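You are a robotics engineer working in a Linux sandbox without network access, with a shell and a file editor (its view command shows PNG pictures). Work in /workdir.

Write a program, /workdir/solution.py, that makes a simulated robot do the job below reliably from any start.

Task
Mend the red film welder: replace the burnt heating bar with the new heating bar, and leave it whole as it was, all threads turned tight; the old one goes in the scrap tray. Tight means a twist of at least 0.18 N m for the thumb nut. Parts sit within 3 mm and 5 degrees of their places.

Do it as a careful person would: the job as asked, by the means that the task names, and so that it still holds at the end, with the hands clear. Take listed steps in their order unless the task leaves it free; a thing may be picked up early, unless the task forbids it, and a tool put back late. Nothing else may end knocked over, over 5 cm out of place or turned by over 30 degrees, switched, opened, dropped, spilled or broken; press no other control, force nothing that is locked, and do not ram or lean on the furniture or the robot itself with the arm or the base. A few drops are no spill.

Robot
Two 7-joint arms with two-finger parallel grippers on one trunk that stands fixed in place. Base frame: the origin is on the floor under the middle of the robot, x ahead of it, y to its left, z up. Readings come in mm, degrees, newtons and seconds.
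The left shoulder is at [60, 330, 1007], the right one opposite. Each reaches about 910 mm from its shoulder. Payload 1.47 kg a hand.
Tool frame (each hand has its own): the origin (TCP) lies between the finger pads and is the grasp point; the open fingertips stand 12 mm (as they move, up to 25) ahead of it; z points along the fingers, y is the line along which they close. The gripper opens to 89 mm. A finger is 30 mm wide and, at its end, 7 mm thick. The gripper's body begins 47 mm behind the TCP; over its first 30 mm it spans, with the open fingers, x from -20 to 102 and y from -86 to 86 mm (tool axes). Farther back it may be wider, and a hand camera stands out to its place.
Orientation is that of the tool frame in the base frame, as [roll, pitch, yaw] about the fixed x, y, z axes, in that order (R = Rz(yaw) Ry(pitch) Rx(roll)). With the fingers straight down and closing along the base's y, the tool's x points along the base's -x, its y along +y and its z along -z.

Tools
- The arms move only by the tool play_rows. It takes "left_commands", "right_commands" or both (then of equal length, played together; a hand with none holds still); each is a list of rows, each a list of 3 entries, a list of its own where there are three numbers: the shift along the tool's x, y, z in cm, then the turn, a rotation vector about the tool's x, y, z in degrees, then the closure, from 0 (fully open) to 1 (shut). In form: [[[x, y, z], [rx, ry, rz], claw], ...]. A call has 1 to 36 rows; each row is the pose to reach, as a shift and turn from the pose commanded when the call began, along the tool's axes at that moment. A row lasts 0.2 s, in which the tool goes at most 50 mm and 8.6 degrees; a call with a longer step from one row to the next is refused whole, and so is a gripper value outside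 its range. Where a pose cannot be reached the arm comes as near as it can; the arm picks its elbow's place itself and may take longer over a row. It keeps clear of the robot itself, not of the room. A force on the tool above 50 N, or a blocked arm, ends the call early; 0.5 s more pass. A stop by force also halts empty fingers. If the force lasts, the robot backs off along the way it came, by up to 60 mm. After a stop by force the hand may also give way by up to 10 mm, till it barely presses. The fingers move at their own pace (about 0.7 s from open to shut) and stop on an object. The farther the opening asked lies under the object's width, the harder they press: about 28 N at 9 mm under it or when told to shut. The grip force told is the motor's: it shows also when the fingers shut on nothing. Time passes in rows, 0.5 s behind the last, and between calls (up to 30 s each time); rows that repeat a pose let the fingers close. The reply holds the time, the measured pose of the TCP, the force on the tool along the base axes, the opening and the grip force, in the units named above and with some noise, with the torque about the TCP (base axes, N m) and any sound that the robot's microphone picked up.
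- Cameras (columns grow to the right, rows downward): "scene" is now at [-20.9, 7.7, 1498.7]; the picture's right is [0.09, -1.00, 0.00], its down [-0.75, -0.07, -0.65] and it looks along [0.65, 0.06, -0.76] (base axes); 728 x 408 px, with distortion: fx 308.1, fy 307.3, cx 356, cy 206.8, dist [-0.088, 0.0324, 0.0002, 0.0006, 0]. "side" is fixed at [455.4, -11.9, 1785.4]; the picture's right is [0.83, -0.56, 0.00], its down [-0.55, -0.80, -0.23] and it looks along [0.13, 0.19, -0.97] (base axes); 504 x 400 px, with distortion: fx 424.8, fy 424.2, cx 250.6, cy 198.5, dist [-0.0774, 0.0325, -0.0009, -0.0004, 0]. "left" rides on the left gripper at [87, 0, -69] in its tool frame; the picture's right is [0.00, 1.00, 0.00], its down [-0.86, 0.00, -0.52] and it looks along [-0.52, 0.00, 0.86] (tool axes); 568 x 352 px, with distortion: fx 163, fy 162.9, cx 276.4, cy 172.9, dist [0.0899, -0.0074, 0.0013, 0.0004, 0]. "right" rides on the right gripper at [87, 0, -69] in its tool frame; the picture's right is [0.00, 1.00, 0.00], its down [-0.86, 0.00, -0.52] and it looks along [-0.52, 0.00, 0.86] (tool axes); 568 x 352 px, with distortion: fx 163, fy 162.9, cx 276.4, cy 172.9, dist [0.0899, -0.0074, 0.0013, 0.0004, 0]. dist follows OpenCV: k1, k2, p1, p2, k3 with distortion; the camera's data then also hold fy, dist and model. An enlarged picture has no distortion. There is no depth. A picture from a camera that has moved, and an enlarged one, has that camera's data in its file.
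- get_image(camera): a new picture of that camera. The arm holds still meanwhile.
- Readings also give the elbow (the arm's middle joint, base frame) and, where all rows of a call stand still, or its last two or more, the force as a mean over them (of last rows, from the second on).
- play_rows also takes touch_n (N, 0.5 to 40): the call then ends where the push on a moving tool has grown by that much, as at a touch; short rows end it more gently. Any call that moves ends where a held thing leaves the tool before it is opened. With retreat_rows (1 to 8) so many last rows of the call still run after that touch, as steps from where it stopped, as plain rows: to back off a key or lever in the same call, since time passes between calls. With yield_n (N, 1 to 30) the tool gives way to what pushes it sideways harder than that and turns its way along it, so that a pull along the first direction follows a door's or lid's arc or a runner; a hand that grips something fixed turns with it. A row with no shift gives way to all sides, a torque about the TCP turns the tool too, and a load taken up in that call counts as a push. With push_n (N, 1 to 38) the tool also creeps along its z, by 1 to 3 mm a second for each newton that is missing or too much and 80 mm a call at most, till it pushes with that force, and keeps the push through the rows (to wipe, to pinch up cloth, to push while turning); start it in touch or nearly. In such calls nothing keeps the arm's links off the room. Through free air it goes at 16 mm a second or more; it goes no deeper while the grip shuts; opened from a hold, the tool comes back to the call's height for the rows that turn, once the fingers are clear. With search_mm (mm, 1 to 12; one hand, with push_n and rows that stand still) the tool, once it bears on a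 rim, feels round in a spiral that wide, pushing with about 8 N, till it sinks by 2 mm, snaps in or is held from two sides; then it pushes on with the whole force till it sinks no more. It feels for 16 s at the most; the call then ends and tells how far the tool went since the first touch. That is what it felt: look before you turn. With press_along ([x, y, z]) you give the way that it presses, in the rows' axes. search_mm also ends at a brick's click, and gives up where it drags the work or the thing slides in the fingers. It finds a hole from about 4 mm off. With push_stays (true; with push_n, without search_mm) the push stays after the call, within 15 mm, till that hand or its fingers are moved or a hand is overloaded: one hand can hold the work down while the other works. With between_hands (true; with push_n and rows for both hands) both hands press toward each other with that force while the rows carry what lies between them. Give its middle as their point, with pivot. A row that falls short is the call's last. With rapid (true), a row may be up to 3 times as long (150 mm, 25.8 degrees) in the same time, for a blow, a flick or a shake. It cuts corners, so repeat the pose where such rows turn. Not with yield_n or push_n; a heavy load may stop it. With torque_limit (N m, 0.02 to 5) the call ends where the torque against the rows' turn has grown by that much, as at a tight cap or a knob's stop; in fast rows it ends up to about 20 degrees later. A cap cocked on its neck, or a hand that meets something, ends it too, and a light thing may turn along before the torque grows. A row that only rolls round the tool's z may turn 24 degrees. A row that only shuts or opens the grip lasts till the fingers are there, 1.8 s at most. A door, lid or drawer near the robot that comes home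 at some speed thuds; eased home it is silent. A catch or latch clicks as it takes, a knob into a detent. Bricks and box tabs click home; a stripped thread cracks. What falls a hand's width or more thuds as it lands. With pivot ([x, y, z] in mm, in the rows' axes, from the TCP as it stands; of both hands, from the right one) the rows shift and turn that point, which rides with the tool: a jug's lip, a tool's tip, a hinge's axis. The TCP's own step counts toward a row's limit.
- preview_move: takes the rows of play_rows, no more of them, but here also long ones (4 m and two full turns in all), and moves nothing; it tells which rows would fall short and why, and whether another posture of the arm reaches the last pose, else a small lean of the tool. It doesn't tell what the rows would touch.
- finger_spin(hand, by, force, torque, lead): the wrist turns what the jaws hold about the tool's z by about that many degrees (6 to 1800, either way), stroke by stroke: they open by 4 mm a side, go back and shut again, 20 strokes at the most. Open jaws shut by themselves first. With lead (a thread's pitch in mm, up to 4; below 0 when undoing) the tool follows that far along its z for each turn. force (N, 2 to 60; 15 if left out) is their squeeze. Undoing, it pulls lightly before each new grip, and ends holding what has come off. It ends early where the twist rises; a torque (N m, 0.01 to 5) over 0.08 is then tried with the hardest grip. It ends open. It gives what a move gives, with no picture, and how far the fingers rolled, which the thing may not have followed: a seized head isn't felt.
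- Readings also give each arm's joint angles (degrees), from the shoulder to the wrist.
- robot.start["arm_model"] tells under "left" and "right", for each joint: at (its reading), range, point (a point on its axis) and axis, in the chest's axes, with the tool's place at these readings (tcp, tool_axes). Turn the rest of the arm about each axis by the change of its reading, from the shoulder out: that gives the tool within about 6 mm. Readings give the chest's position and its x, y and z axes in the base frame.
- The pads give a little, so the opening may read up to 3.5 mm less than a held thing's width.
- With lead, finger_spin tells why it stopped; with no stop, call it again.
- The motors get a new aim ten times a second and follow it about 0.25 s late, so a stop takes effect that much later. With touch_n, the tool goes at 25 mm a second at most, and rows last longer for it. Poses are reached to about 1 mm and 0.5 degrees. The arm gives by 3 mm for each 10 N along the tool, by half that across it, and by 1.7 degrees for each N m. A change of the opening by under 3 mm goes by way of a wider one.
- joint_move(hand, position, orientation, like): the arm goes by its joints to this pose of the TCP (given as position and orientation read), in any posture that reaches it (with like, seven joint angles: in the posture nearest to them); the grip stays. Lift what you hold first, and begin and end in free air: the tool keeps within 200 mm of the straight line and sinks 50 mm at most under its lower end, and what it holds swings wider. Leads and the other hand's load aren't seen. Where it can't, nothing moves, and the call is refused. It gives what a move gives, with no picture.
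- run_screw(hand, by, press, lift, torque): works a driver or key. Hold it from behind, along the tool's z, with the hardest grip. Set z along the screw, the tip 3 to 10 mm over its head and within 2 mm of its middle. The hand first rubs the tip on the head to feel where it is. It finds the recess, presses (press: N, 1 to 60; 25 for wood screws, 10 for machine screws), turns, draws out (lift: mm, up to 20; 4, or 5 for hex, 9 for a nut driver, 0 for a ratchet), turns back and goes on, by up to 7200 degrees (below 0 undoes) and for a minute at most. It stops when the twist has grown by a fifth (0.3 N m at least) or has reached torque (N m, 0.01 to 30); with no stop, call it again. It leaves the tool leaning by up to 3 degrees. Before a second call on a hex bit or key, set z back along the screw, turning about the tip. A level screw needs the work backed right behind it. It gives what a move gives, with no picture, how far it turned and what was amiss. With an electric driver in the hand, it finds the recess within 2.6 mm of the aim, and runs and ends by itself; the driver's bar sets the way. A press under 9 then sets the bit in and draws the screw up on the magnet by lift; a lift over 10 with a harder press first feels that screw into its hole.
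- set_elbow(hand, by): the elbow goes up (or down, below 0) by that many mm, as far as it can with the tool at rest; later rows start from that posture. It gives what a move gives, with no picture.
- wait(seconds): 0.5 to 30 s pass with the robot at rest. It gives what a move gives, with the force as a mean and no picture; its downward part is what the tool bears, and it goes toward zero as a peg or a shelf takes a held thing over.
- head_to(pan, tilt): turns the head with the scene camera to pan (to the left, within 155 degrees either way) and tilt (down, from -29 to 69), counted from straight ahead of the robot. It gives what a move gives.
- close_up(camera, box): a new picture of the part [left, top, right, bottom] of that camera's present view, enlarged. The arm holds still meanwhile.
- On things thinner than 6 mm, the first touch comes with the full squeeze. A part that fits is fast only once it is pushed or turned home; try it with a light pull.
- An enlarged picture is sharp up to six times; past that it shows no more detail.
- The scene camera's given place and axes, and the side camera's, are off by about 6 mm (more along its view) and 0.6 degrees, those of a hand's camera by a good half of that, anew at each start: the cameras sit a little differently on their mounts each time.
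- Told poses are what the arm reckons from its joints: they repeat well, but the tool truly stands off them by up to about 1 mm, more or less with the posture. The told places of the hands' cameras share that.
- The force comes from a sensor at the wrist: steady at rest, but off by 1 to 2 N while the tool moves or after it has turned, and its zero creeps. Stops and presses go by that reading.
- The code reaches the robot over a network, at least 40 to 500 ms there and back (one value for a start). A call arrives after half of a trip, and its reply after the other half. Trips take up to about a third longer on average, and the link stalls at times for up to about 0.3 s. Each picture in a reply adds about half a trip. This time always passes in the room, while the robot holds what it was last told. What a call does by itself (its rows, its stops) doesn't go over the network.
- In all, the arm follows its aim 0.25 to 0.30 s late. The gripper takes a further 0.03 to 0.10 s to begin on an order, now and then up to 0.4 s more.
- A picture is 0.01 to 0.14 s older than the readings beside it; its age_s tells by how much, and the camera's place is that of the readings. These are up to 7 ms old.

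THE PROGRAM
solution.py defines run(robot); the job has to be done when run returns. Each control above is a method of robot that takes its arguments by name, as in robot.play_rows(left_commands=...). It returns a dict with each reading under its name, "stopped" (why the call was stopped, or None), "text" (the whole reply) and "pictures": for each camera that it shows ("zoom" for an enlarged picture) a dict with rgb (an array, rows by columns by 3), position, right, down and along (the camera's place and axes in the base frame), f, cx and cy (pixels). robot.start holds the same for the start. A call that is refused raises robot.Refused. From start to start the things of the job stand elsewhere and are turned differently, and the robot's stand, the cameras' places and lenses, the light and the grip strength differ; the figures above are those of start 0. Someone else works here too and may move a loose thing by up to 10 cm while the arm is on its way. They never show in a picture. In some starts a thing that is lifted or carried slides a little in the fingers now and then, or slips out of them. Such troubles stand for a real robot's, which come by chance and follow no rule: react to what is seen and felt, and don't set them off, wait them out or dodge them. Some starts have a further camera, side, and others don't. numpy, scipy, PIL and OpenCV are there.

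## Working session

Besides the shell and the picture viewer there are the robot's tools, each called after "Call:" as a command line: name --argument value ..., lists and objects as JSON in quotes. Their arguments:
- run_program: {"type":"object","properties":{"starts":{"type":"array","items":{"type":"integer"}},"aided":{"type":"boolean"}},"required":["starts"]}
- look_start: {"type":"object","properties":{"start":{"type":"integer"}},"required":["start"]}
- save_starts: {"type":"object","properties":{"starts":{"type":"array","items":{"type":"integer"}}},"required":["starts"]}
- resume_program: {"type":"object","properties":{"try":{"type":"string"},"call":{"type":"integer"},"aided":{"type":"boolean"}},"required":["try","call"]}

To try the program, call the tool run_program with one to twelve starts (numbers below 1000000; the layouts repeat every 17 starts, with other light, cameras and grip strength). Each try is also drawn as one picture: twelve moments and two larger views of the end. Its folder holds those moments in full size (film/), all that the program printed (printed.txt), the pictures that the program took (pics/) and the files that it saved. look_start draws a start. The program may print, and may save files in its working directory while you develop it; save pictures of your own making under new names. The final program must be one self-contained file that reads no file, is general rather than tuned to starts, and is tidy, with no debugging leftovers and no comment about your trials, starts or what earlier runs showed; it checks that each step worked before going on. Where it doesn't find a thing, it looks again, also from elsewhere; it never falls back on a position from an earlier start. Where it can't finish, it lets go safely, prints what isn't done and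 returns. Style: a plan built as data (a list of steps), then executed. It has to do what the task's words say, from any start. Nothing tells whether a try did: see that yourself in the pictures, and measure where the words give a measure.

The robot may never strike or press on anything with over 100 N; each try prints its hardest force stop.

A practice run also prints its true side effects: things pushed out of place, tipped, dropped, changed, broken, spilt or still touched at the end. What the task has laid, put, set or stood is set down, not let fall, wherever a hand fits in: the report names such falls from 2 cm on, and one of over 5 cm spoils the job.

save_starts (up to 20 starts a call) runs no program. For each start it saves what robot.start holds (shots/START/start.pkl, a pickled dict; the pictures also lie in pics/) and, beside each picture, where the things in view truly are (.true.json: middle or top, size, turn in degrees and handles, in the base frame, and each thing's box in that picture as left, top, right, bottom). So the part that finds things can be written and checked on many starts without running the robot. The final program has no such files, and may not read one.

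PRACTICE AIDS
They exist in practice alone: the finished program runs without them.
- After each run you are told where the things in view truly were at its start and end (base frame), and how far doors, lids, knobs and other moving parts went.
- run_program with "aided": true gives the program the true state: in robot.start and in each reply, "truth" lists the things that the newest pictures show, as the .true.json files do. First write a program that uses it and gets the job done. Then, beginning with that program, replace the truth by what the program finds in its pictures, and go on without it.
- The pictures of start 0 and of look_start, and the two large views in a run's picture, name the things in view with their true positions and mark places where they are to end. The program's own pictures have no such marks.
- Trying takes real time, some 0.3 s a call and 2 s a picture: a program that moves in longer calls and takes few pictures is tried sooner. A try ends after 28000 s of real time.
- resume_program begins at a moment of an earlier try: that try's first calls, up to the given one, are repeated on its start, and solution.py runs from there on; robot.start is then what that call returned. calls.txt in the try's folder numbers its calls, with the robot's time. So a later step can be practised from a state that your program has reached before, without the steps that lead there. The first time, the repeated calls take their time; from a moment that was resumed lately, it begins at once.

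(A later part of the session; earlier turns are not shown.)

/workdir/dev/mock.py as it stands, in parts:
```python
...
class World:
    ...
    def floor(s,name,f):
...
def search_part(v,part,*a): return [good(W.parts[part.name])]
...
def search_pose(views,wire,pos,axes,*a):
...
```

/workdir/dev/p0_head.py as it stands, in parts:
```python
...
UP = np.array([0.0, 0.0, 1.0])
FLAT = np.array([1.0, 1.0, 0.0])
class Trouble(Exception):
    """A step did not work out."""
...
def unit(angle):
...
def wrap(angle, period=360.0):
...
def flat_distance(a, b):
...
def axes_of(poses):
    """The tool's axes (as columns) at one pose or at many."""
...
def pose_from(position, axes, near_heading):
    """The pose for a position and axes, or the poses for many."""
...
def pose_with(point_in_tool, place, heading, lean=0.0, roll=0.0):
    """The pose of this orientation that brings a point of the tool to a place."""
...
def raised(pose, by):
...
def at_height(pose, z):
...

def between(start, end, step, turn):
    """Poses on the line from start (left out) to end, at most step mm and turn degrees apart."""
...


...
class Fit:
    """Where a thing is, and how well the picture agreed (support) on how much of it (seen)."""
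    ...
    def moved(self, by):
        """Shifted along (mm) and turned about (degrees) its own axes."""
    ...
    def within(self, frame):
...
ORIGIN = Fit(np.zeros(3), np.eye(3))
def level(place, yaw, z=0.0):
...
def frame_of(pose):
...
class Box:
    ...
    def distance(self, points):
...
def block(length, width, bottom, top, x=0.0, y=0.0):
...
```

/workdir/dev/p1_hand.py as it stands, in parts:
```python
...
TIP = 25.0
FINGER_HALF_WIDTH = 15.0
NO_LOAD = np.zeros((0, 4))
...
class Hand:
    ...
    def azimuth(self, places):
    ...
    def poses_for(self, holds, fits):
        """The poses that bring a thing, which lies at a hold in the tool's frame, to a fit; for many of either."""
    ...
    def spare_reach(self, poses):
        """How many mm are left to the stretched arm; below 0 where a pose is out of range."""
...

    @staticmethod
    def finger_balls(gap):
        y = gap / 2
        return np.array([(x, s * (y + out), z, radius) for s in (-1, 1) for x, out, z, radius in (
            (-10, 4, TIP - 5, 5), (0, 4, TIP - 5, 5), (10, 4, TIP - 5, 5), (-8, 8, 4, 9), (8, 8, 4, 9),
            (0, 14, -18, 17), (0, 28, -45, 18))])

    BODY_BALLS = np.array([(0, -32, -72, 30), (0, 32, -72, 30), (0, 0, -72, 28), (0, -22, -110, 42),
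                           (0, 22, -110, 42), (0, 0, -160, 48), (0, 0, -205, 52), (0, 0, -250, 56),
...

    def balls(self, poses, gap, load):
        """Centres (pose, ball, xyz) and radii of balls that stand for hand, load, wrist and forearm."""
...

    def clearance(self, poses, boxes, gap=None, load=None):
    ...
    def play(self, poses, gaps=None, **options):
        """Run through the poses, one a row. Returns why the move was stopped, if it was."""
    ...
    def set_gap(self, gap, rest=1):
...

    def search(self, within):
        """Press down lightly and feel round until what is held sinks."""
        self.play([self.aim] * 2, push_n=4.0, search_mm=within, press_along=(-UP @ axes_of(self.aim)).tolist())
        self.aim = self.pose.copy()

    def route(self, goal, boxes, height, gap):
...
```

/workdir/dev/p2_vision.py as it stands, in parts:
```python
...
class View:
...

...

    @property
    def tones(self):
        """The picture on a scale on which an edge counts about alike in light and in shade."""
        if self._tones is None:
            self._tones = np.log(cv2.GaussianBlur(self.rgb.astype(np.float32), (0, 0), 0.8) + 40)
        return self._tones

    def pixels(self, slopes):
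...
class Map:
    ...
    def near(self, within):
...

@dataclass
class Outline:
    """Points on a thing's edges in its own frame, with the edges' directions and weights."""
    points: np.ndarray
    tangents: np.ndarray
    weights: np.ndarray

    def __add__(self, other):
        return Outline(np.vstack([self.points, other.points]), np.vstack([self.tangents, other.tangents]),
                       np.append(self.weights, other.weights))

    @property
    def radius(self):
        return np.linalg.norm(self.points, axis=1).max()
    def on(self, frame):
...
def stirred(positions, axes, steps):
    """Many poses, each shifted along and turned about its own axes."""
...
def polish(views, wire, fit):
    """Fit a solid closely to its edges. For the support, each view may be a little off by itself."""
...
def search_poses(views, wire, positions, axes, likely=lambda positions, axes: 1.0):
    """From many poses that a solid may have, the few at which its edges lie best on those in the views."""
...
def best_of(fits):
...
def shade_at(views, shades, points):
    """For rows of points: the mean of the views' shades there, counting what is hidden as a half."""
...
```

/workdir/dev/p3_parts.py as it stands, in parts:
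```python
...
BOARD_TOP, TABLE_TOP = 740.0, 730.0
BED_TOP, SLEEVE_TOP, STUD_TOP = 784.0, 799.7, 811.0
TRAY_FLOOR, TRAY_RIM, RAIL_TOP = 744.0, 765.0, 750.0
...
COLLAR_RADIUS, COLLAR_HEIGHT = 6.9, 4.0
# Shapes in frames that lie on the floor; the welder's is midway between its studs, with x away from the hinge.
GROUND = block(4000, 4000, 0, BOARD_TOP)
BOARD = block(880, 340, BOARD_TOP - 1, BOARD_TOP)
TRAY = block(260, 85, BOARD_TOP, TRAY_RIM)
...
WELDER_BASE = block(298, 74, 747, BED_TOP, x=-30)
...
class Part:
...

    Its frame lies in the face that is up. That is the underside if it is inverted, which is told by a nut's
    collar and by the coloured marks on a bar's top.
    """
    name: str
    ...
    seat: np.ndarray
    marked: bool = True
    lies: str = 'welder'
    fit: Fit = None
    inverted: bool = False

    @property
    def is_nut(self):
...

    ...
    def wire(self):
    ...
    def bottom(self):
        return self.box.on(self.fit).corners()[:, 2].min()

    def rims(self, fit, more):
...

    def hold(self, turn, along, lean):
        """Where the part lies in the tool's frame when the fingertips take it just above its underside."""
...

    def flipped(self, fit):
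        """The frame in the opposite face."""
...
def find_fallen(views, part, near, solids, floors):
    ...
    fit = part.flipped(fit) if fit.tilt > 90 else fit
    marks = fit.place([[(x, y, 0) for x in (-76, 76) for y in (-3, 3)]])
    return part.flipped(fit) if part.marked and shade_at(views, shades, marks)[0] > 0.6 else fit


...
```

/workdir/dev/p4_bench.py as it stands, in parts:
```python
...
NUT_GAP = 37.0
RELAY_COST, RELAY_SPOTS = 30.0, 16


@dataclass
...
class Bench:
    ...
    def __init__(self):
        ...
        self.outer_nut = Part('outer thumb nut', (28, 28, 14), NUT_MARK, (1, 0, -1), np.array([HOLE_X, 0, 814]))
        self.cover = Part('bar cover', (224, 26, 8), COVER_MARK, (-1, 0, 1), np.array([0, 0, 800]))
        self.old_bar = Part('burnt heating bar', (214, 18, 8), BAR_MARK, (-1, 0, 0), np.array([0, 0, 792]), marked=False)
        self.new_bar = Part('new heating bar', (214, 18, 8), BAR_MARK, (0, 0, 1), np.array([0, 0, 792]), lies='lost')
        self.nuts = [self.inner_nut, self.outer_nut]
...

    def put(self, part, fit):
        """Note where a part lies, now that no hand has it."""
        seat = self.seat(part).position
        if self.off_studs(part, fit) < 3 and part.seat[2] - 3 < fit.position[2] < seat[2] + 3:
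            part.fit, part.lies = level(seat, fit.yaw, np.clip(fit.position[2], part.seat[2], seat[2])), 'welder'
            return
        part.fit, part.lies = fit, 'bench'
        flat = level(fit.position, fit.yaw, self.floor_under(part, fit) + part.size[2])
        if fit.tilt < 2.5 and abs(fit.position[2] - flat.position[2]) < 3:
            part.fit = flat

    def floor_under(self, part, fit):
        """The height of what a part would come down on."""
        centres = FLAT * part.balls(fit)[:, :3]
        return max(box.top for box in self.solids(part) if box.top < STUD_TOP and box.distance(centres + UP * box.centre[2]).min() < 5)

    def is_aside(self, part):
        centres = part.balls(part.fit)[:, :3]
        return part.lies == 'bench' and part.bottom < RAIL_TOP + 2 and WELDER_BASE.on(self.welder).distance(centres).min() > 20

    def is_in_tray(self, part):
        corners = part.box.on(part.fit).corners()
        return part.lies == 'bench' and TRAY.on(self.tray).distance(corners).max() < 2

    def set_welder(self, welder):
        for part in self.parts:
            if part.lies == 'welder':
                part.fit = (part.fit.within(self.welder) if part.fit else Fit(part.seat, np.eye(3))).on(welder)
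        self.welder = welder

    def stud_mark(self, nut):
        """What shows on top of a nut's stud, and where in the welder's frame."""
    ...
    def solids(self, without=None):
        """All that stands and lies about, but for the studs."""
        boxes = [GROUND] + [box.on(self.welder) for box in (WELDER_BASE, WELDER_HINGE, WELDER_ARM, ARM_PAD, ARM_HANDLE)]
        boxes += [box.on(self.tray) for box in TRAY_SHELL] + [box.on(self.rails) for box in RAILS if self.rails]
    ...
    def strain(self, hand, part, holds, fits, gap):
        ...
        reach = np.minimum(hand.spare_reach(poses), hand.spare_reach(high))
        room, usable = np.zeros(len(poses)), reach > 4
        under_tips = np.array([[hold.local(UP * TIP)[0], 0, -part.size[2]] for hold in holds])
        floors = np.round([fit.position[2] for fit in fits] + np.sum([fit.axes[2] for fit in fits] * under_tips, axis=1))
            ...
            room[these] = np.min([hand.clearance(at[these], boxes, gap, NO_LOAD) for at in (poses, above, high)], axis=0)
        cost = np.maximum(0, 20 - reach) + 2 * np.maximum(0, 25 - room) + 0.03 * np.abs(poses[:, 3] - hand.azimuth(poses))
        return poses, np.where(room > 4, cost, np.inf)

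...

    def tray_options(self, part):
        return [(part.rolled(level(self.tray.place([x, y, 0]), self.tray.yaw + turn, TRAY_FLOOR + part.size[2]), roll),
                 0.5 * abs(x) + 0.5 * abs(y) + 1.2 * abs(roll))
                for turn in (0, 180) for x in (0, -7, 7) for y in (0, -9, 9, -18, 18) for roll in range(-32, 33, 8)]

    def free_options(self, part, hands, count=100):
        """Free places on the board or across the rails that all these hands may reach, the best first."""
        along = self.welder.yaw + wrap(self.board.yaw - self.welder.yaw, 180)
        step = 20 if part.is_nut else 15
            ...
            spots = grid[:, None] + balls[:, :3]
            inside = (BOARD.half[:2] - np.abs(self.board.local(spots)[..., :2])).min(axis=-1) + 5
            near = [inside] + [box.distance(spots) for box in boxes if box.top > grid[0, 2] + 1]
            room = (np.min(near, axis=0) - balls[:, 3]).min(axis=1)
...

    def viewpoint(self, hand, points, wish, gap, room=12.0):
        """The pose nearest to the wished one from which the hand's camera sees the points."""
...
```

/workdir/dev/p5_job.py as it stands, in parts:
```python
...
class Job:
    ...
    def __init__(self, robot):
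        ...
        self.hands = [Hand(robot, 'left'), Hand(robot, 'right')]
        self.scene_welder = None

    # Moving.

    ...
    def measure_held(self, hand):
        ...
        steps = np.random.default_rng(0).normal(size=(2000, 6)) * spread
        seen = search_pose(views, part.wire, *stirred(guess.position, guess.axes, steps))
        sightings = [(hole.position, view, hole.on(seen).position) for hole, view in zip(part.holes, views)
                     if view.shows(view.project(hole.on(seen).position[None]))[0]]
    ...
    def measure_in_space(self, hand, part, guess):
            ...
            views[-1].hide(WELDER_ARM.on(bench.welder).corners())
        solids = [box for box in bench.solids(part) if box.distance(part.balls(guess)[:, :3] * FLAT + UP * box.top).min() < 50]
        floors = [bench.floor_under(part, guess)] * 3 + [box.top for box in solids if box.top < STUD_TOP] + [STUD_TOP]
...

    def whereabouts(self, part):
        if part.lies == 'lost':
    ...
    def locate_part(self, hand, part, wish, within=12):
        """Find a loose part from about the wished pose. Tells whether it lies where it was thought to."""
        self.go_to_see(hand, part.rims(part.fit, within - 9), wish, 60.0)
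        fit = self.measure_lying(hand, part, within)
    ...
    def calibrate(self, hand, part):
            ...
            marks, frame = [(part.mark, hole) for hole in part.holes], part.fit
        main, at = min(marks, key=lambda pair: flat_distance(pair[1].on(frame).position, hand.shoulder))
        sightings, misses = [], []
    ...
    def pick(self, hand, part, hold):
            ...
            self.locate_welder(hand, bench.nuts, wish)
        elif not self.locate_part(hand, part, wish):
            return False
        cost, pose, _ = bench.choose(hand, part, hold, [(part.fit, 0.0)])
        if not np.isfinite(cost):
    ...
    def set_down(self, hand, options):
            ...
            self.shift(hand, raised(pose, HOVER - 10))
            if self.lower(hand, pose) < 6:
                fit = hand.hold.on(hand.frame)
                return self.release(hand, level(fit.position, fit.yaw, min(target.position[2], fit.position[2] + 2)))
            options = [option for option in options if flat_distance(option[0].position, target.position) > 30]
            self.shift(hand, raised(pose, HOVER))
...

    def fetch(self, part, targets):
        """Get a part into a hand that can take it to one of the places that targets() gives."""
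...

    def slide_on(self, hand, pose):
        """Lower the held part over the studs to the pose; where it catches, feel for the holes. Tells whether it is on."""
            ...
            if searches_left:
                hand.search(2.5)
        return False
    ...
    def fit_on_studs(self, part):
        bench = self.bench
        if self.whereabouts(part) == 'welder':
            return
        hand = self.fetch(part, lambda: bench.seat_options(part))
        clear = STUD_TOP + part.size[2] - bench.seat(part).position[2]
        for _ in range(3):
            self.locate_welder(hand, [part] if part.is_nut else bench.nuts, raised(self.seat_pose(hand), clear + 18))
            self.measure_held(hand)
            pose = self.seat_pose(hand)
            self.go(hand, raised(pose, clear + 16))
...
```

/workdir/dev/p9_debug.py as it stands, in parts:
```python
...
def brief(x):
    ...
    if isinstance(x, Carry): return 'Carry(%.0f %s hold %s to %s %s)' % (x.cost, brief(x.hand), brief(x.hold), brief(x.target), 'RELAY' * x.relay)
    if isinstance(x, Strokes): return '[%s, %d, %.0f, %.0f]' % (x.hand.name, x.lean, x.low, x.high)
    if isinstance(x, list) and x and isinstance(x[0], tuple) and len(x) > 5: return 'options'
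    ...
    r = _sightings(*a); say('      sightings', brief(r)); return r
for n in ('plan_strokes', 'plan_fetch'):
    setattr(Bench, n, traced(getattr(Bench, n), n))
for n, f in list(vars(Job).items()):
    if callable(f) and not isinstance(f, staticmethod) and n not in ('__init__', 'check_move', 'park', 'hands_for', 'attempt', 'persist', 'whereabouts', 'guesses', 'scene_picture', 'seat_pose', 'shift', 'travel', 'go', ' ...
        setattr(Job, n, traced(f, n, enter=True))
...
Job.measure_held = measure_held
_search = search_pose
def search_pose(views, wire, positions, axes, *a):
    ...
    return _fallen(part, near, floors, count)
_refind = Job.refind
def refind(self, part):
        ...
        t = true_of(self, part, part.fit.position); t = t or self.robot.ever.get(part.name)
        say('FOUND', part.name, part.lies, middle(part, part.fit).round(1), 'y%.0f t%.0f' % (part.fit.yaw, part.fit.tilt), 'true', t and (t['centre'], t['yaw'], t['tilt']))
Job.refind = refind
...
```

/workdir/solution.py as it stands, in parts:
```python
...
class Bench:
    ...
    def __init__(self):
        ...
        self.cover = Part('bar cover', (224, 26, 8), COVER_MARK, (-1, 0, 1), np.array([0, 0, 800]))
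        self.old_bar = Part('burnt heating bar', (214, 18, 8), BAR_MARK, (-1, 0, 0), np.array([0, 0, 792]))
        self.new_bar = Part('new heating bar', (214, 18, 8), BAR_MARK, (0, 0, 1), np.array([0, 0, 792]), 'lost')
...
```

View /workdir/v/a.png

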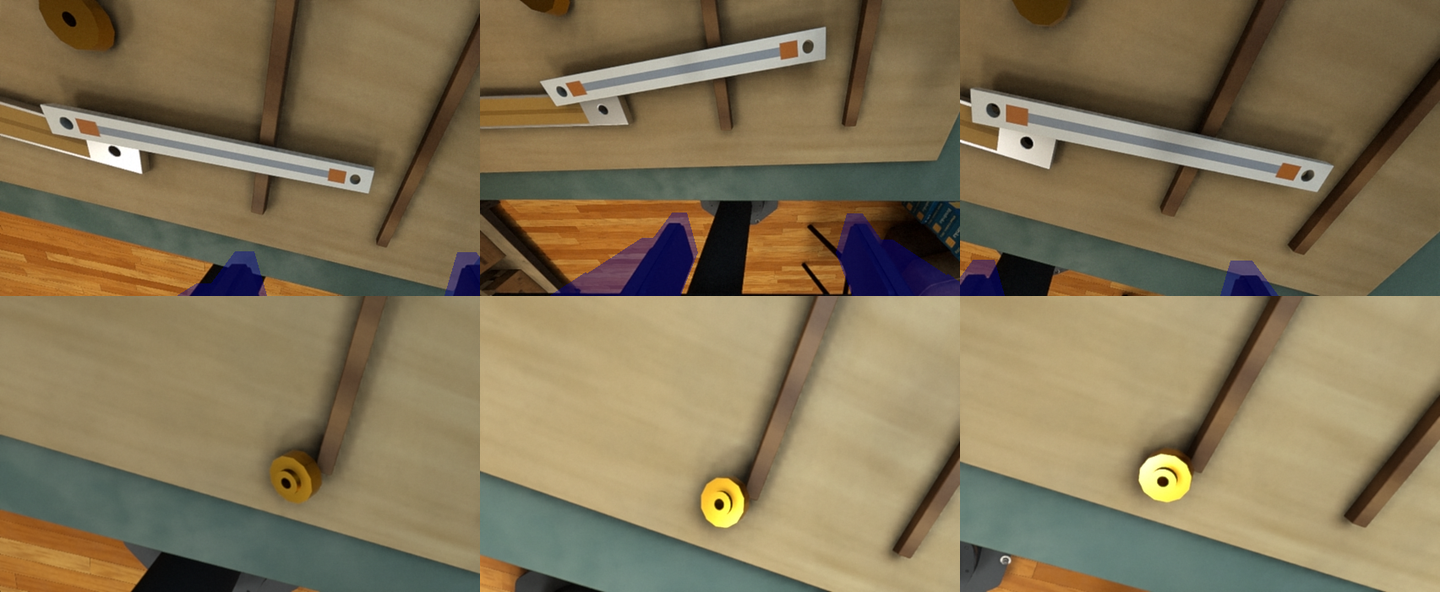

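```bash
cd /workdir; ./py <<'E'
from dev.ed import *
sub(P,"    marked: bool = True\n","    paint_at: float = None\n")
sub(P,"    inverted: bool = False\n","    inverted: bool = False\n    askew: bool = False\n")
sub(P,'''    marks = fit.place([[(x, y, 0) for x in (-76, 76) for y in (-3, 3)]])
    return part.flipped(fit) if part.marked and shade_at(views, shades, marks)[0] > 0.6 else fit
''','''    if part.paint_at is None:
        return fit
    painted = fit.place([[(side * part.paint_at, y, 0) for side in (-1, 1) for y in (-2, 2)]])
    return part.flipped(fit) if shade_at(views, shades, painted)[0] > 0.55 else fit
''')
sub(P,'''    Its frame lies in the face that is up. That is the underside if it is inverted, which is told by a nut's
    collar and by the coloured marks on a bar's top.
''','''    Its frame lies in the face that is up. That is its underside if it is inverted: a nut then shows its collar,
    and a bar lacks the colour that its top has at paint_at from the middle. It is askew unless it lies flat.
''')
sub(P,'''    @property
    def holes(self):''','''    @property
    def is_plain(self):
        """Whether its marks show level and at a known height."""
        return not self.askew and not (self.is_nut and self.inverted)

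    @property
    def holes(self):''')
sub(B,"np.array([0, 0, 792]), marked=False)","np.array([0, 0, 792]))")
sub(B,"np.array([0, 0, 792]), lies='lost')","np.array([0, 0, 792]), 82.0, 'lost')")
sub(B,"np.array([0, 0, 800]))","np.array([0, 0, 800]), 60.0)")
sub(P,"GROUND = block(4000, 4000, 0, BOARD_TOP)\n","TABLE = block(4000, 4000, 0, TABLE_TOP)\nSLAB = block(884, 344, 0, BOARD_TOP)\n")
cut(P,"    def hold(self, turn, along, lean):","    def flipped(",'''    def hold(self, turn, along, lean, depth=None):
        """Where the part lies in the tool's frame when the fingertips reach so deep; as a rule nearly to its underside."""
        depth = depth or self.size[2] - (1.8 if self.is_nut else 0.8)
        to_corner = (FINGER_HALF_WIDTH - 0.3 * abs(lean)) * math.sin(math.radians(abs(lean)))
        pose = pose_with([-0.3 * lean, 0, TIP], along * unit(turn) + UP * (to_corner - depth), turn, lean)
        return ORIGIN.within(frame_of(pose))

    def holds(self, fit):
        """The ways to hold the part when it lies at the fit, as (cost, hold). The hand may roll where there is room below."""
        leans = (0, -10, 10, -20, 20, 30) + (-30,) * (fit.tilt > 20)
        if self.is_nut:
            return [(2 * abs(along) + 1.5 * abs(lean), self.hold(15, along, lean))
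                    for lean in leans for along in ((0, -7, 7) if abs(lean) < 20 else (0,))]
        hollow = fit.tilt > 5 or BOARD_TOP + 6 < fit.position[2] - self.size[2] < BED_TOP - 6
        rolls = (0, -6, 6, -12, 12, -18, 18) if hollow else (0,)
        return [(0.5 * abs(along) + 60 * (abs(along) > 40) + 1.5 * abs(lean) + 2.5 * abs(roll),
                 self.rolled(self.hold(turn, along, lean), roll))
                for turn, along, lean, roll in itertools.product((0, 180), (0, -20, 20, -40, 40, -70, 70), leans, rolls)]

''')
sub(P,'''        return self.box.on(self.fit).corners()[:, 2].min()
''','''        return self.fit.place(self.wire.points)[:, 2].min()
''')
sub(H,'''    def balls(self, poses, gap, load):''','''    @staticmethod
    def corners(poses, gap):
        """The points (pose, point, xyz) of fingertips, body and camera that may be the first to meet a floor."""
        tips = [(x, gap / 2 + 7, TIP) for x in (-FINGER_HALF_WIDTH, FINGER_HALF_WIDTH)]
        local = [(x, side * y, z) for side in (-1, 1) for x, y, z in tips + [(-30, 70, -45), (112, 25, -55)]]
        return poses[:, None, :3] + np.einsum('nij,mj->nmi', axes_of(poses), local)

    def balls(self, poses, gap, load):''')
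sub(H,'''    def search(self, within):
        """Press down lightly and feel round until what is held sinks."""
        self.play([self.aim] * 2, push_n=4.0, search_mm=within, press_along=(-UP @ axes_of(self.aim)).tolist())
        self.aim = self.pose.copy()
''','''    def press(self, poses, **options):
        """Run through the poses while pressing down lightly."""
        self.play(poses, push_n=4.0, press_along=(-UP @ axes_of(self.aim)).tolist(), **options)
        self.aim = self.pose.copy()
''')
sub(J,"hand.search(2.5)","hand.press([hand.aim] * 2, search_mm=2.5)")

cut(B,"    def put(self, part, fit):","    def is_in_tray(",'''    def put(self, part, fit):
        """Note where a part lies, now that no hand has it."""
        seat, flat = self.seat(part).position, level(fit.position, fit.yaw, self.floor_under(part, fit) + part.size[2])
        seated = self.off_studs(part, fit) < 3 and part.seat[2] - 3 < fit.position[2] < seat[2] + 3
        if seated and fit.tilt < 12 and not part.inverted:
            part.lies, part.askew = 'welder', False
            part.fit = level(seat, fit.yaw, np.clip(fit.position[2], part.seat[2], seat[2]))
            return
        part.lies, part.askew = 'bench', np.abs(part.box.on(fit).corners(0.8) - part.box.on(flat).corners(0.8)).max() > 2.5
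        part.fit = fit if part.askew else flat

    def floor_at(self, part, places):
        """The height of the highest thing, other than a part itself, that lies under some places."""
        return max(box.top for box in self.solids(part)
                   if box.top < STUD_TOP and box.distance(FLAT * places + UP * box.centre[2]).min() < 5)

    def floor_under(self, part, fit):
        return self.floor_at(part, part.balls(fit)[:, :3])

    def inside_board(self, places):
        return (BOARD.half[:2] - np.abs(self.board.local(places)[..., :2])).min(axis=-1)

    def is_aside(self, part):
        """Whether a part lies flat and free on the board or the rails."""
        if part.lies != 'bench' or part.askew or part.bottom > RAIL_TOP + 2:
            return False
        balls, boxes = part.balls(part.fit), [box for box in self.boxes(part) if box.top > part.bottom + 2]
        room = np.min([box.distance(balls[:, :3]) for box in boxes + [TRAY.on(self.tray)]], axis=0) - balls[:, 3]
        return room.min() > 8 and self.inside_board(balls[:, :3]).min() > 0

''')
sub(B,"boxes = [GROUND] + [box.on(self.welder) for box in (WELDER_BASE, WELDER_HINGE, WELDER_ARM, ARM_PAD, ARM_HANDLE)]",
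"boxes = [TABLE, SLAB.on(self.board)]\n        boxes += [box.on(self.welder) for box in (WELDER_BASE, WELDER_HINGE, WELDER_ARM, ARM_PAD, ARM_HANDLE)]")
sub(B,"inside = (BOARD.half[:2] - np.abs(self.board.local(spots)[..., :2])).min(axis=-1) + 5\n            near = [inside] +","near = [self.inside_board(spots) + 5] +")
sub(B,'''        room, usable = np.zeros(len(poses)), reach > 4
''','''        room, usable = np.zeros(len(poses)), (reach > 4) & (np.abs(poses[:, 4:]).max(axis=1) < 45)
        corners = hand.corners(poses[usable], gap)
        usable[usable] = np.min([box.distance(corners) for box in self.solids(part)], axis=(0, 2)) > -2.5
''')
sub(B,'''        cost = np.maximum(0, 20 - reach) + 2 * np.maximum(0, 25 - room) + 0.03 * np.abs(poses[:, 3] - hand.azimuth(poses))
''','''        cost = np.maximum(0, 20 - reach) + 2 * np.maximum(0, 25 - room) + 0.2 * np.abs(poses[:, 4:]).sum(axis=1)
        cost += 0.03 * np.abs(poses[:, 3] - hand.azimuth(poses))
''')
cut(B,"    def tray_options(self, part):","    def free_options(",'''    def tray_options(self, part):
        """Places in the tray. With the hand rolled, its lower finger meets the floor before the bar does."""
        tops = {roll: TRAY_FLOOR + part.size[2] + 0.36 * abs(roll) for roll in range(-32, 33, 8)}
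        return [(part.rolled(level(self.tray.place([x, y, 0]), self.tray.yaw + turn, top), roll),
                 0.5 * abs(x) + 0.5 * abs(y) + abs(roll))
                for turn in (0, 180) for x in (0, -7, 7) for y in (0, -9, 9, -18, 18) for roll, top in tops.items()]

''')
sub(B,'''    def viewpoint(self''','''    def slides(self, part, hands):
        """The shifts that nothing bars and that leave a part supported, first those to more room and easier reach.

        A part that stands on edge is best tipped over onto its underside.
        """
        balls, middle = part.balls(part.fit), part.fit.place(part.box.centre)
        boxes = [box for box in self.boxes(part, stack=False) if box.top > part.bottom + 2]
        tipping = FLAT * part.fit.axes[:, 2] * (1 if part.inverted else -1) * (part.fit.tilt > 70)

        def gaps(shift):
            return np.array([(box.distance(balls[:, :3] + shift) - balls[:, 3]).min() for box in boxes])

        rated = []
        for angle, length in itertools.product(range(0, 360, 20), (22, 45)):
            shift = length * unit(angle)
            free = all(np.all(gaps(share * shift) > np.minimum(gaps(0), 0) - 2) for share in (0.25, 0.5, 0.75, 1))
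            if free and self.floor_at(part, middle + shift) > self.floor_at(part, middle) - 12:
                far = min(flat_distance(hand.shoulder, middle + shift) for hand in hands)
                rated.append((max(0, 25 - gaps(shift).min()) + max(0, 30 - self.inside_board(middle + shift))
                              + 0.3 * max(0, far - 650) + 0.1 * length - 40 * tipping @ unit(angle), shift))
        return [shift for _, shift in sorted(rated, key=lambda pair: pair[0])]

    def plan_nudge(self, part, hands):
        """Which hand presses its shut fingers on a part, at what pose, and the shift that it then makes."""
        slope, along = math.radians(part.fit.tilt), part.fit.axes[:, 0]
        top = part.fit.place(part.box.centre) + UP * (part.size[1] * math.sin(slope) + part.size[2] * math.cos(slope)) / 2
        ways = [(abs(aside) + abs(tip) + lean, pose_with([tip, 0, TIP], top + aside * along, part.fit.yaw + turn, lean))
                for aside in ((0,) if part.is_nut else (0, -40, 40, -80, 80)) for turn in range(0, 360, 30)
                for tip, lean in ((0, 0), (-11, 0), (11, 0), (-14, 25))]
        boxes = [box for box in self.boxes(part, stack=False) if box.top > top[2] - 1]
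        for shift, hand in itertools.product(self.slides(part, hands), hands):
            costs, poses = map(np.array, zip(*ways))
            poses = pose_from(poses[:, :3], axes_of(poses), hand.azimuth(poses))
            for change in (UP * HOVER, 0 * shift, shift / 2, shift, shift + UP * HOVER):
                at = poses + np.append(change, np.zeros(3))
                room = hand.clearance(at, boxes, 0.0, NO_LOAD)
                costs = np.where((room > 3) & (hand.spare_reach(at) > 6), costs + np.maximum(0, 12 - room), np.inf)
            if np.isfinite(costs.min()):
                return hand, poses[np.argmin(costs + 0.03 * np.abs(poses[:, 3] - hand.azimuth(poses)))], shift
        raise Trouble(f'the {part.name} is out of reach')

    def plan_handover(self, part, hands):
        """How to take an inverted part and pass it on, the hands level and tip to tip, so that it is turned over."""
        if part.is_nut:
            gives = [part.hold(15, 0, 0, COLLAR_HEIGHT + HALF_GRIP)]
            takes = [part.hold(turn, 0, 0, HALF_GRIP) for turn in (75, 255)]
        else:
            gives, takes = ([part.hold(turn, along * (1 if turn else -1), 0) for turn in (0, 180)] for along in (20, -20))
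        places = [spot.position for spot, _ in self.free_options(part, hands, 400)[::23]]
        boxes, best = self.boxes(part), Handover(np.inf)
        for (giver, taker), give, take in itertools.product(itertools.permutations(hands), gives, takes):
            to_take = np.array([pose_with([0, 0, TIP], FLAT * place + UP * height, heading, lean, -90.0 * taker.side)
                                for place in places for height in (880, 930) for heading in (0, -25, 25)
                                for lean in ((-45, 45) if part.is_nut else (0,))])
            to_give = giver.poses_for([give], [part.flipped(take.on(frame_of(pose))) for pose in to_take])
            costs = self.choose(giver, part, give, [(part.fit, 0.0)])[0] + 0.3 * to_take[:, 2] + 0.2 * np.abs(to_take[:, 3])
            for hand, poses, load in ((giver, to_give, part.balls(give)), (taker, to_take, NO_LOAD)):
                for at in (poses, backed(poses, HANDOVER_RUN)):
                    room = np.minimum(hand.clearance(at, boxes, 60.0, load), hand.spare_reach(at))
                    costs = np.where((room > 15) & (np.abs(at[:, 3]) < 60), costs + np.maximum(0, 50 - room), np.inf)
            costs += 0.1 * np.abs(to_take[:, 1])
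            if costs.min() < best.cost:
                best = Handover(costs.min(), giver, give, to_give[costs.argmin()], taker, take)
        return best

    def viewpoint(self''')
sub(B,'''@dataclass
class Strokes:''','''@dataclass
class Handover:
    """The giver brings a part to a pose; the taker grips it from the opposite face."""
    cost: float
    giver: Hand = None
    give: Fit = None
    pose: np.ndarray = None
    taker: Hand = None
    take: Fit = None


@dataclass
class Strokes:''')
sub(B,"RELAY_COST, RELAY_SPOTS = 30.0, 16\n","RELAY_COST, RELAY_SPOTS = 30.0, 16\nHALF_GRIP, HANDOVER_RUN = 4.6, 50.0\n")
sub(G,'''def between(''','''def backed(poses, by):
    """Drawn back along the tool."""
    return np.concatenate([poses[..., :3] - by * axes_of(poses)[..., 2], poses[..., 3:]], axis=-1)


def between(''')
E
```

```text
(no output)
```

```bash
cd /workdir; ./py <<'E'
from dev.ed import *
sub(B,'''            gives, takes = ([part.hold(turn, along * (1 if turn else -1), 0) for turn in (0, 180)] for along in (20, -20))
''','''            gives = [part.hold(0, -20, 0), part.hold(180, 20, 0)]
            takes = [part.hold(0, 20, 0), part.hold(180, -20, 0)]
''')
sub(J,'''        seen = search_pose(views, part.wire, *stirred(guess.position, guess.axes, steps))
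''','''        rough = search_poses(views, part.wire, *stirred(guess.position, guess.axes, steps))
        seen = best_of(polish(views, part.wire, fit) for fit in rough)
''')
cut(J,'''        solids = [box for box in bench.solids(part) if box.distance(part.balls(guess)''','''    def whereabouts(''','''        below = part.balls(guess)[:, :3] * FLAT
        solids = [box for box in bench.solids(part) if box.distance(below + UP * box.top).min() < 50]
        floors = [box.top for box in solids if TABLE_TOP < box.top < STUD_TOP] + [bench.floor_under(part, guess)] * 3
        return find_fallen(views, part, guess, solids, floors + [STUD_TOP] * (bench.off_studs(part, guess) < 30))

    def measure_anew(self, hand, part, guess):
        """Note how a part lies about a place. Tells whether it is there."""
        fit = self.measure_in_space(hand, part, guess)
        if fit:
            part.inverted = fit.tilt > 90
            fit = part.flipped(fit) if part.inverted else fit
            self.bench.put(part, fit.moved([0, 0, 0, 0, 0, 180 * (abs(wrap(fit.yaw - part.fit.yaw)) > 90)]))
        return bool(fit)

    def guesses(self, part):
        """Places where a part may be: near its last place or below it, then anywhere on the board."""
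        bench, last = self.bench, part.fit
        below = level(last.position, last.yaw, bench.floor_under(part, last) + part.size[2])
        board = [bench.board.place([x, 0, 0]) for x in (-330, -110, 110, 330)]
        if bench.off_studs(part, below) < 10:
            yield below
        for place in [last.position] + sorted(board, key=lambda place: flat_distance(place, last.position)):
            view = self.look_from_above(self.hands_for(place)[0], (FLAT * place + UP * TRAY_RIM)[None], 200, 30)
            self.leave_out_known(view, part)
            fits = [fit for floor in (BOARD_TOP + 2, TRAY_RIM, BED_TOP + 6)
                    for fit in search_part(view, part, place, 200, floor + part.size[2]) if fit.support > 0.3]
            fresh = (fit for fit in sorted(fits, key=lambda fit: -fit.support) if not self.was_empty(fit))
            yield from (level(fit.position, fit.yaw, fit.position[2]) for fit in itertools.islice(fresh, 3))
            if place is last.position and not self.was_empty(below):
                yield below

    def was_empty(self, guess):
        return any(flat_distance(guess.position, other.position) < 12 and abs(wrap(guess.yaw - other.yaw, 180)) < 30
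                   for other in self.empty_places[-40:])

    def refind(self, part):
        part.lies = 'lost'
        for guess in self.guesses(part):
            for hand in self.hands_for(guess.position):
                with contextlib.suppress(NoView):
                    if self.measure_anew(hand, part, guess):
                        return self.empty_places.clear()
                    break
            self.empty_places.append(guess)
        raise Trouble(f'the {part.name} is not to be seen')

''')
sub(J,"        self.scene_welder = None\n\n    # Moving.","        self.scene_welder, self.empty_places = None, []\n\n    # Moving.")
cut(J,'''        self.go_to_see(hand, part.rims(part.fit, within - 9), wish, 60.0)''','''        main, at = min(marks''','''        if part.is_plain:
            self.go_to_see(hand, part.rims(part.fit, within - 9), wish, 60.0)
            fit = self.measure_lying(hand, part, within)
            if fit:
                part.fit = fit
                return True
        elif self.measure_anew(hand, part, part.fit):
            return True
        self.refind(part)
        return False

    def calibrate(self, hand, part):
        """Learn how a hand's camera sits, by looking from all round at the welder's studs or at a flat part's holes."""
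        bench = self.bench
        if not part.is_plain:
            part = min((other for other in bench.parts if other.is_plain and other.lies in ('bench', 'welder')),
                       key=lambda other: flat_distance(other.fit.position, hand.shoulder))
        if part.lies == 'welder':
            self.refind_welder(hand)
            marks, frame = [bench.stud_mark(nut) for nut in bench.nuts], bench.welder
        else:
            wish = pose_with([45, 0, 90], part.fit.position, hand.azimuth(part.fit.position))
            if not self.locate_part(hand, part, wish, 20):
                return
            marks, frame = [(part.mark, hole) for hole in part.holes], part.fit
''')
sub(J,'''        elif not self.locate_part(hand, part, wish):
            return False
        cost, pose, _ =''','''        elif not self.locate_part(hand, part, wish) or part.lies == 'welder':
            return False
        cost, pose, _ =''')
sub(J,'''            if self.lower(hand, pose) < 6:
                fit = hand.hold.on(hand.frame)
                return self.release(hand, level(fit.position, fit.yaw, min(target.position[2], fit.position[2] + 2)))
''','''            if self.lower(hand, pose) < 6:
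                fit = hand.hold.on(hand.frame)
                return self.release(hand, level(fit.position, fit.yaw, bench.floor_under(part, fit) + part.size[2]))
''')
cut(J,'''    def fetch(self, part, targets):''','''    def slide_on(''','''    def nudge(self, part):
        """Slide or topple a part that cannot be gripped as it lies, with the tips of the shut fingers."""
        hand, pose, shift = self.bench.plan_nudge(part, self.hands)
        self.go(hand, raised(pose, HOVER), 0.0)
        if self.feel(hand, raised(pose, -8), 4.0):
            hand.press(between(hand.aim, hand.aim + np.append(shift, np.zeros(3)), 4, 8))
            part.fit = Fit(part.fit.position + shift, part.fit.axes)
        self.shift(hand, at_height(hand.aim, pose[2] + HOVER), step=10)
        if not self.measure_anew(hand, part, part.fit):
            self.refind(part)

    def fetch(self, part, targets):
        """Get a part into a hand that can take it to one of the places that targets() gives."""
        bench = self.bench
        for _ in range(8):
            if self.holder(part):
                return self.holder(part)
            carry = bench.plan_fetch(part, self.hands, targets())
            if carry.hand:
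                if self.pick(carry.hand, part, carry.hold) and carry.relay:
                    self.set_down(carry.hand, [(carry.target, 0.0)] + bench.free_options(part, self.hands, 30))
            elif part.lies == 'bench' and not bench.is_aside(part):
                self.nudge(part)
            else:
                raise Trouble(f'the {part.name} is out of reach')
        raise Trouble(f'the {part.name} could not be picked up')

    def lay_between_hands(self, part):
        def places():
            return self.bench.free_options(part, self.hands, 60)

        self.set_down(self.fetch(part, places), places())

    def pass_on(self, part, plan):
        """Hand a part over in the air. Fingers that shut on the giver's fingers, or on nothing, try at another depth."""
        giver, taker = plan.giver, plan.taker
        self.go(giver, plan.pose)
        pose, gap = taker.poses_for([plan.take], [part.flipped(giver.hold.on(giver.frame))])[0], part.size[1] + 16
        self.travel(taker, backed(pose, HANDOVER_RUN), gap)
        for _ in range(5):
            self.feel(taker, pose, 6, 5.0)
            self.check_move(giver, taker.set_gap(0))
            too_wide = taker.gap - giver.gap
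            if abs(too_wide) < 1.1:
                giver.held, taker.held, taker.hold, part.inverted = None, part, plan.take, False
                giver.set_gap(gap)
                self.shift(giver, backed(giver.aim, HANDOVER_RUN), step=10)
                return
            taker.set_gap(gap)
            pose = backed(pose, math.copysign(1.2, too_wide))
        raise Trouble(f'the {taker.name} hand does not get hold of the {part.name}')

    def turn_over(self, part):
        """Bring an inverted part to lie the right way up."""
        bench = self.bench
        for _ in range(6):
            plan = bench.plan_handover(part, self.hands) if bench.is_aside(part) else Handover(np.inf)
            if not plan.giver:
                self.lay_between_hands(part)
            elif self.pick(plan.giver, part, plan.give):
                try:
                    self.pass_on(part, plan)
                finally:
                    self.part_hands()
                self.lay_between_hands(part)
            if not part.inverted:
                return
        raise Trouble(f'the {part.name} could not be turned over')

    def part_hands(self):
        """After a handover: take the empty hands away, each to its own side."""
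        for hand in self.hands:
            if not hand.held and abs(hand.aim[5]) > 60:
                hand.set_gap(NUT_GAP + 6)
                self.shift(hand, backed(hand.aim, HANDOVER_RUN), step=10)
                self.travel(hand, hand.rest, None)

''')
sub(J,'''                giver.set_gap(gap)
                self.shift(giver, backed(giver.aim, HANDOVER_RUN), step=10)
                return
''','''                return
''')
sub(J,'''        if self.whereabouts(part) == 'welder':
            return
        hand = self.fetch(part, lambda: bench.seat_options(part))
''','''        if self.whereabouts(part) == 'welder':
            return
        if part.inverted:
            self.turn_over(part)
        hand = self.fetch(part, lambda: bench.seat_options(part))
        if part.inverted:
            raise Trouble(f'the {part.name} is upside down')
''')
cut(D,"_search = search_pose","_refind = Job.refind",'''_fallen = find_fallen
def find_fallen(views, part, near, solids, floors):
    t0 = time.process_time(); r = _fallen(views, part, near, solids, floors); job = JOB[0]
    S = dict(part=part.name, near=plain(near), floors=floors, solids=[(b.centre, b.axes, b.half) for b in solids], truth=true_of(job, part, near.position))
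    LOG.append(('search_pose', CLOCK[0], [plain(views), S], plain(r)))
    say('        #%d search_pose' % (len(LOG) - 1), brief(r) if r else 'none s0.00/', 'cpu %.1f' % (time.process_time() - t0)); return r
''')
sub(D,"'y%.0f t%.0f' % (part.fit.yaw, part.fit.tilt), 'true'","'y%.0f t%.0f' % (part.fit.yaw, part.fit.tilt), 'INV' * part.inverted, 'askew' * part.askew, 'true'")
sub(D,"'guesses', 'scene_picture'","'guesses', 'was_empty', 'scene_picture'")
sub(D,"for n in ('plan_strokes', 'plan_fetch'):","for n in ('plan_strokes', 'plan_fetch', 'plan_nudge', 'plan_handover'):")
sub(D,"    if isinstance(x, Strokes): return '[","    if isinstance(x, Handover): return 'Handover(%.0f %s %s)' % (x.cost, brief(x.giver), x.pose)\n    if isinstance(x, Strokes): return '[")
E
cat dev/mock.py mocks.sh; grep -n "GROUND\|search_pose\b" dev/p[0-5]*.py
```

```text
"""Logic test without physics or pictures. usage: mock.py layout[:seed] ..."""
from dev.lib import *
load('p0_head','p1_hand','p2_vision','p3_parts','p4_bench','p5_job')
BOARDS={2:([690,135],-92),3:([690,90],-89),4:([770,-75],-89),11:([697,140],-89),16:([695,30],-90)}
TRAYS={2:([590,400],-92),9:([706,-370],-133),11:([625,190],-89)}
SET=[]
class World:
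    def __init__(s,n,seed):
        T=truth_of(n);L=lambda k:level(T[k]['centre'],T[k]['yaw'])
        s.board=L('welder repair board') if 'welder repair board' in T else level(*BOARDS[n])
        s.tray=L('scrap tray') if 'scrap tray' in T else level(*TRAYS[n])
        s.welder=L('bar cover');nb=L('new heating bar')
        if seed:
            r=np.random.default_rng(seed);G=level(s.board.position+r.uniform(-1,1,3)*[30,90,0],s.board.yaw+r.uniform(-8,8));B=s.board
            s.tray,s.welder,nb,s.board=[f.within(B).on(G) for f in (s.tray,s.welder,nb,B)]
        s.rails=level(nb.position-88*unit(nb.yaw+90),nb.yaw+90)
        b=Bench();s.parts={p.name:Fit(s.welder.place(p.seat),s.welder.axes) for p in b.parts};s.size={p.name:p.size for p in b.parts}
        s.parts[b.new_bar.name]=level(nb.position,nb.yaw,758);s.thread={b.inner_nut.name:0.0,b.outer_nut.name:0.0}
        SET.append((b.new_bar.name,s.parts[b.new_bar.name]));s.start=pickle.load(open(f'shots/{n}/start.pkl','rb'));s.t=0;s.Refused=Exception
        s.pose={h:np.array([*s.start[h+'_position'],-180*d,0,0.]) for h,d in (('left',1),('right',-1))};s.gap={'left':88.8,'right':88.8};s.held={}
        s.eye={h:Fit(np.array(s.start['pictures'][h]['position']),View(s.start['pictures'][h]).axes).within(frame_of(s.pose[h])) for h in s.pose}
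    def reply(s,stopped=None):
        r={'stopped':stopped,'t':round(s.t,1),'text':'','head pan, tilt':[0,45]}
        for h,d in (('left',1),('right',-1)):
            p=s.pose[h];r.update({h+'_position':p[:3].round(2).tolist(),h+'_orientation':Rotation.from_matrix(axes_of(p)).as_euler('xyz',degrees=True).round(2).tolist(),h+'_contact_force':[0,0,0],h+'_ft_torque':[0,0,0.35*(h in s.held and s.thread.get(s.held[h][0],1)<0)],h+'_finger_gap':s.gap[h],h+'_grip_force':0,
              h+'_joint angles':[0]*6+[d*(p[3]-bearing(p[:3]-[60,330*d,0]))]})
        return r
    def pic(s,c):
        p=dict(s.start['pictures'][c]);s.t+=0.4
        if c in s.pose: e=s.eye[c].on(frame_of(s.pose[c]));p.update(position=e.position,right=e.axes[:,0],down=e.axes[:,1],along=e.axes[:,2])
        return p
    def get_image(s,camera): return {**s.reply(),'pictures':{camera:s.pic(camera)}}
    def close_up(s,camera,box): return {'pictures':{'zoom':s.pic(camera)}}
    def wait(s,seconds): return s.reply()
    def floor(s,name,f):
        w=s.welder.local(f.position)
        if abs(w[1])<5 and abs(w[0])<110: return 806 if 'nut' in name else 792 if 'cover' in name else 784
        if TRAY.on(s.tray).distance(f.position*FLAT+UP*750)<0: return 744
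        if RAILS[0].on(s.rails).distance(s.rails.place([0,-55,745])*0+f.position*FLAT+UP*745)<100 and abs(s.rails.local(f.position)[1])<45 and 'nut' not in name: return 750
        return 740
    def play_rows(s,left_commands=None,right_commands=None,rapid=False,touch_n=None,torque_limit=None,**k):
        h='left' if left_commands else 'right';rows=left_commands or right_commands;F=frame_of(s.pose[h]);s.t+=0.9;assert len(rows)<=36
        for shift,turn,c in rows:
            f=F.moved(np.r_[np.array(shift)*10,turn]);old=s.pose[h];new=pose_from(f.position,f.axes,old[3]);s.t+=0.2
            d=f.within(frame_of(old));rv=Rotation.from_matrix(d.axes).as_rotvec(degrees=True)
            assert np.linalg.norm(d.position)<=(150 if rapid else 50) and np.linalg.norm(rv)<=(25.8 if rapid else 24 if np.linalg.norm(rv[:2])<0.1 else 8.6),(d.position,rv)
            if h in s.held:
                name,hold=s.held[h];g=hold.on(f)
                if name in s.thread:
                    a=s.thread[name]+new[3]-old[3]
                    if a<-1 and torque_limit: s.thread[name]=-1;return s.reply('the torque grew')
                    s.thread[name]=a
                    if a>2150 and new[3]>old[3]: del s.thread[name];s.pose[h]=new;continue
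                    s.parts[name]=level(s.parts[name].position,g.yaw,814+np.clip(a,0,2160)/360);new[2]=min(new[2],old[2]+0.1);s.pose[h]=new
                    s.held[h]=name,s.parts[name].within(frame_of(new))
                else:
                    if touch_n and g.position[2]-s.size[name][2]<s.floor(name,g)-0.3 and new[2]<old[2]:
                        if s.floor(name,g)==806: s.thread[name]=2140.
                        return s.reply('changed by as much as was asked')
                    s.parts[name]=g
            s.pose[h]=new;want=89*(1-c)
            if abs(want-s.gap[h])>1 and not(h in s.held and want<s.gap[h]): s.t+=0.4
            if h in s.held and want>s.gap[h]: n=s.held.pop(h)[0];SET.append((n,s.parts[n]))
            if h not in s.held:
                s.gap[h]=want
                near=[(np.linalg.norm(p.place([np.clip(p.local(f.place([0,0,20]))[0],-60,60)*('nut' not in n),0,-4])-f.place([0,0,20])),n) for n,p in s.parts.items()]
                if want<5 and min(near)[0]<12: n=min(near)[1];s.held[h]=n,s.parts[n].within(f);s.gap[h]=s.size[n][1]-1
        return s.reply()
def good(f): return Fit(f.position.copy(),f.axes,0.9,1.0)
def find_welder(*a): return good(W.welder)
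def find_tray(*a): return good(W.tray)
def find_board(*a): return good(W.board)
def find_rails(*a): return good(W.rails)
def search_part(v,part,*a): return [good(W.parts[part.name])]
def fit_outline(v,o,f,*a): return good(f)
def search_pose(views,wire,pos,axes,*a):
    p=Bench().parts;c=[W.parts[q.name] for q in p if len(q.wire.points)==len(wire.points) and abs(q.wire.radius-wire.radius)<1]
    return good(min(c,key=lambda f:np.linalg.norm(f.position-pos.mean(axis=0))))
def mfind(self,view,guess,within):
    c=[Fit(W.welder.place([x,0,811]),np.eye(3)) for x in (-95,95)] if isinstance(self,Stud) else [h.on(W.parts[p.name]) for p in Bench().parts if p.mark is self for h in p.holes]
    f=min(c,key=lambda f:np.linalg.norm(f.position-guess.position));return good(f) if np.linalg.norm(f.position-guess.position)<within+3 else guess
Mark.find=mfind;Stud.find=mfind
load('p9_debug')
def packed(v): return None
for a in sys.argv[1:]:
    n,_,seed=a.partition(':');W=World(int(n),int(seed or 0));TEXT.clear();LOG.clear();t0=time.time();print('=====',a,end=' ')
    try: _run(Spy(W))
    except Exception: print(traceback.format_exc()[-1200:])
    open(f'/tmp/mock{n}.txt','w').write('\n'.join(TEXT))
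    S=[l.split('-> [')[1].split(',')[:4] for l in TEXT if '< plan_strokes' in l]
    print('   t=%.0f cpu %.0f'%(W.t,time.time()-t0),'relays',sum('RELAY' in l for l in TEXT),'cal',sum('> calibrate' in l for l in TEXT),[(x[0][0],int(x[1]),round(float(x[3][:-1].split(']')[0])-float(x[2]))) for x in S[-2:]])
    im=np.full((330,560,3),255,np.uint8);P=lambda p:np.round(np.stack([280-p[...,1]*0.4,390-p[...,0]*0.4],-1)).astype(np.int32)
    def dr(box,col): cv2.polylines(im,[cv2.convexHull(P(box.corners()))],True,col,1)
    dr(BOARD.on(W.board),(150,100,0));dr(TRAY.on(W.tray),(200,200,0))
    for b in (WELDER_BASE,WELDER_ARM): dr(b.on(W.welder),(255,0,0))
    for b in RAILS: dr(b.on(W.rails),(100,50,0))
    for y in (330,-330): cv2.circle(im,tuple(map(int,P(np.array([60,y])))),int(715*0.4),(0,160,0),1)
    for name,f in SET: dr(block(*W.size[name][:2],-1,0).on(f),(0,0,255) if 'cover' in name or 'nut' in name else (0,0,0) if 'burnt' in name else (255,0,255))
    SET.clear();cv2.putText(im,a,(5,20),0,0.6,(0,0,0));cv2.imwrite(f'/tmp/map_{a}.png',im[...,::-1])
#!/bin/bash
cd /workdir; rm -f /tmp/map_*.png; A=();B=();i=0; for x in "$@"; do if ((i++%2)); then A+=($x); else B+=($x); fi; done
timeout 560 python3 -m dev.mock "${A[@]}" > /tmp/m1.txt 2>&1 & timeout 560 python3 -m dev.mock "${B[@]}" > /tmp/m2.txt 2>&1; wait
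cat /tmp/m1.txt /tmp/m2.txt | cut -c1-150 | uniq | grep -v "^Not done" | sed ':a;N;$!ba;s/mended.\n/mended./g' | head -70
python3 -c "
from dev.util import *
sheet([np.array(Image.open(f)) for f in sorted(glob.glob('/tmp/map_*.png'))],3)"
```

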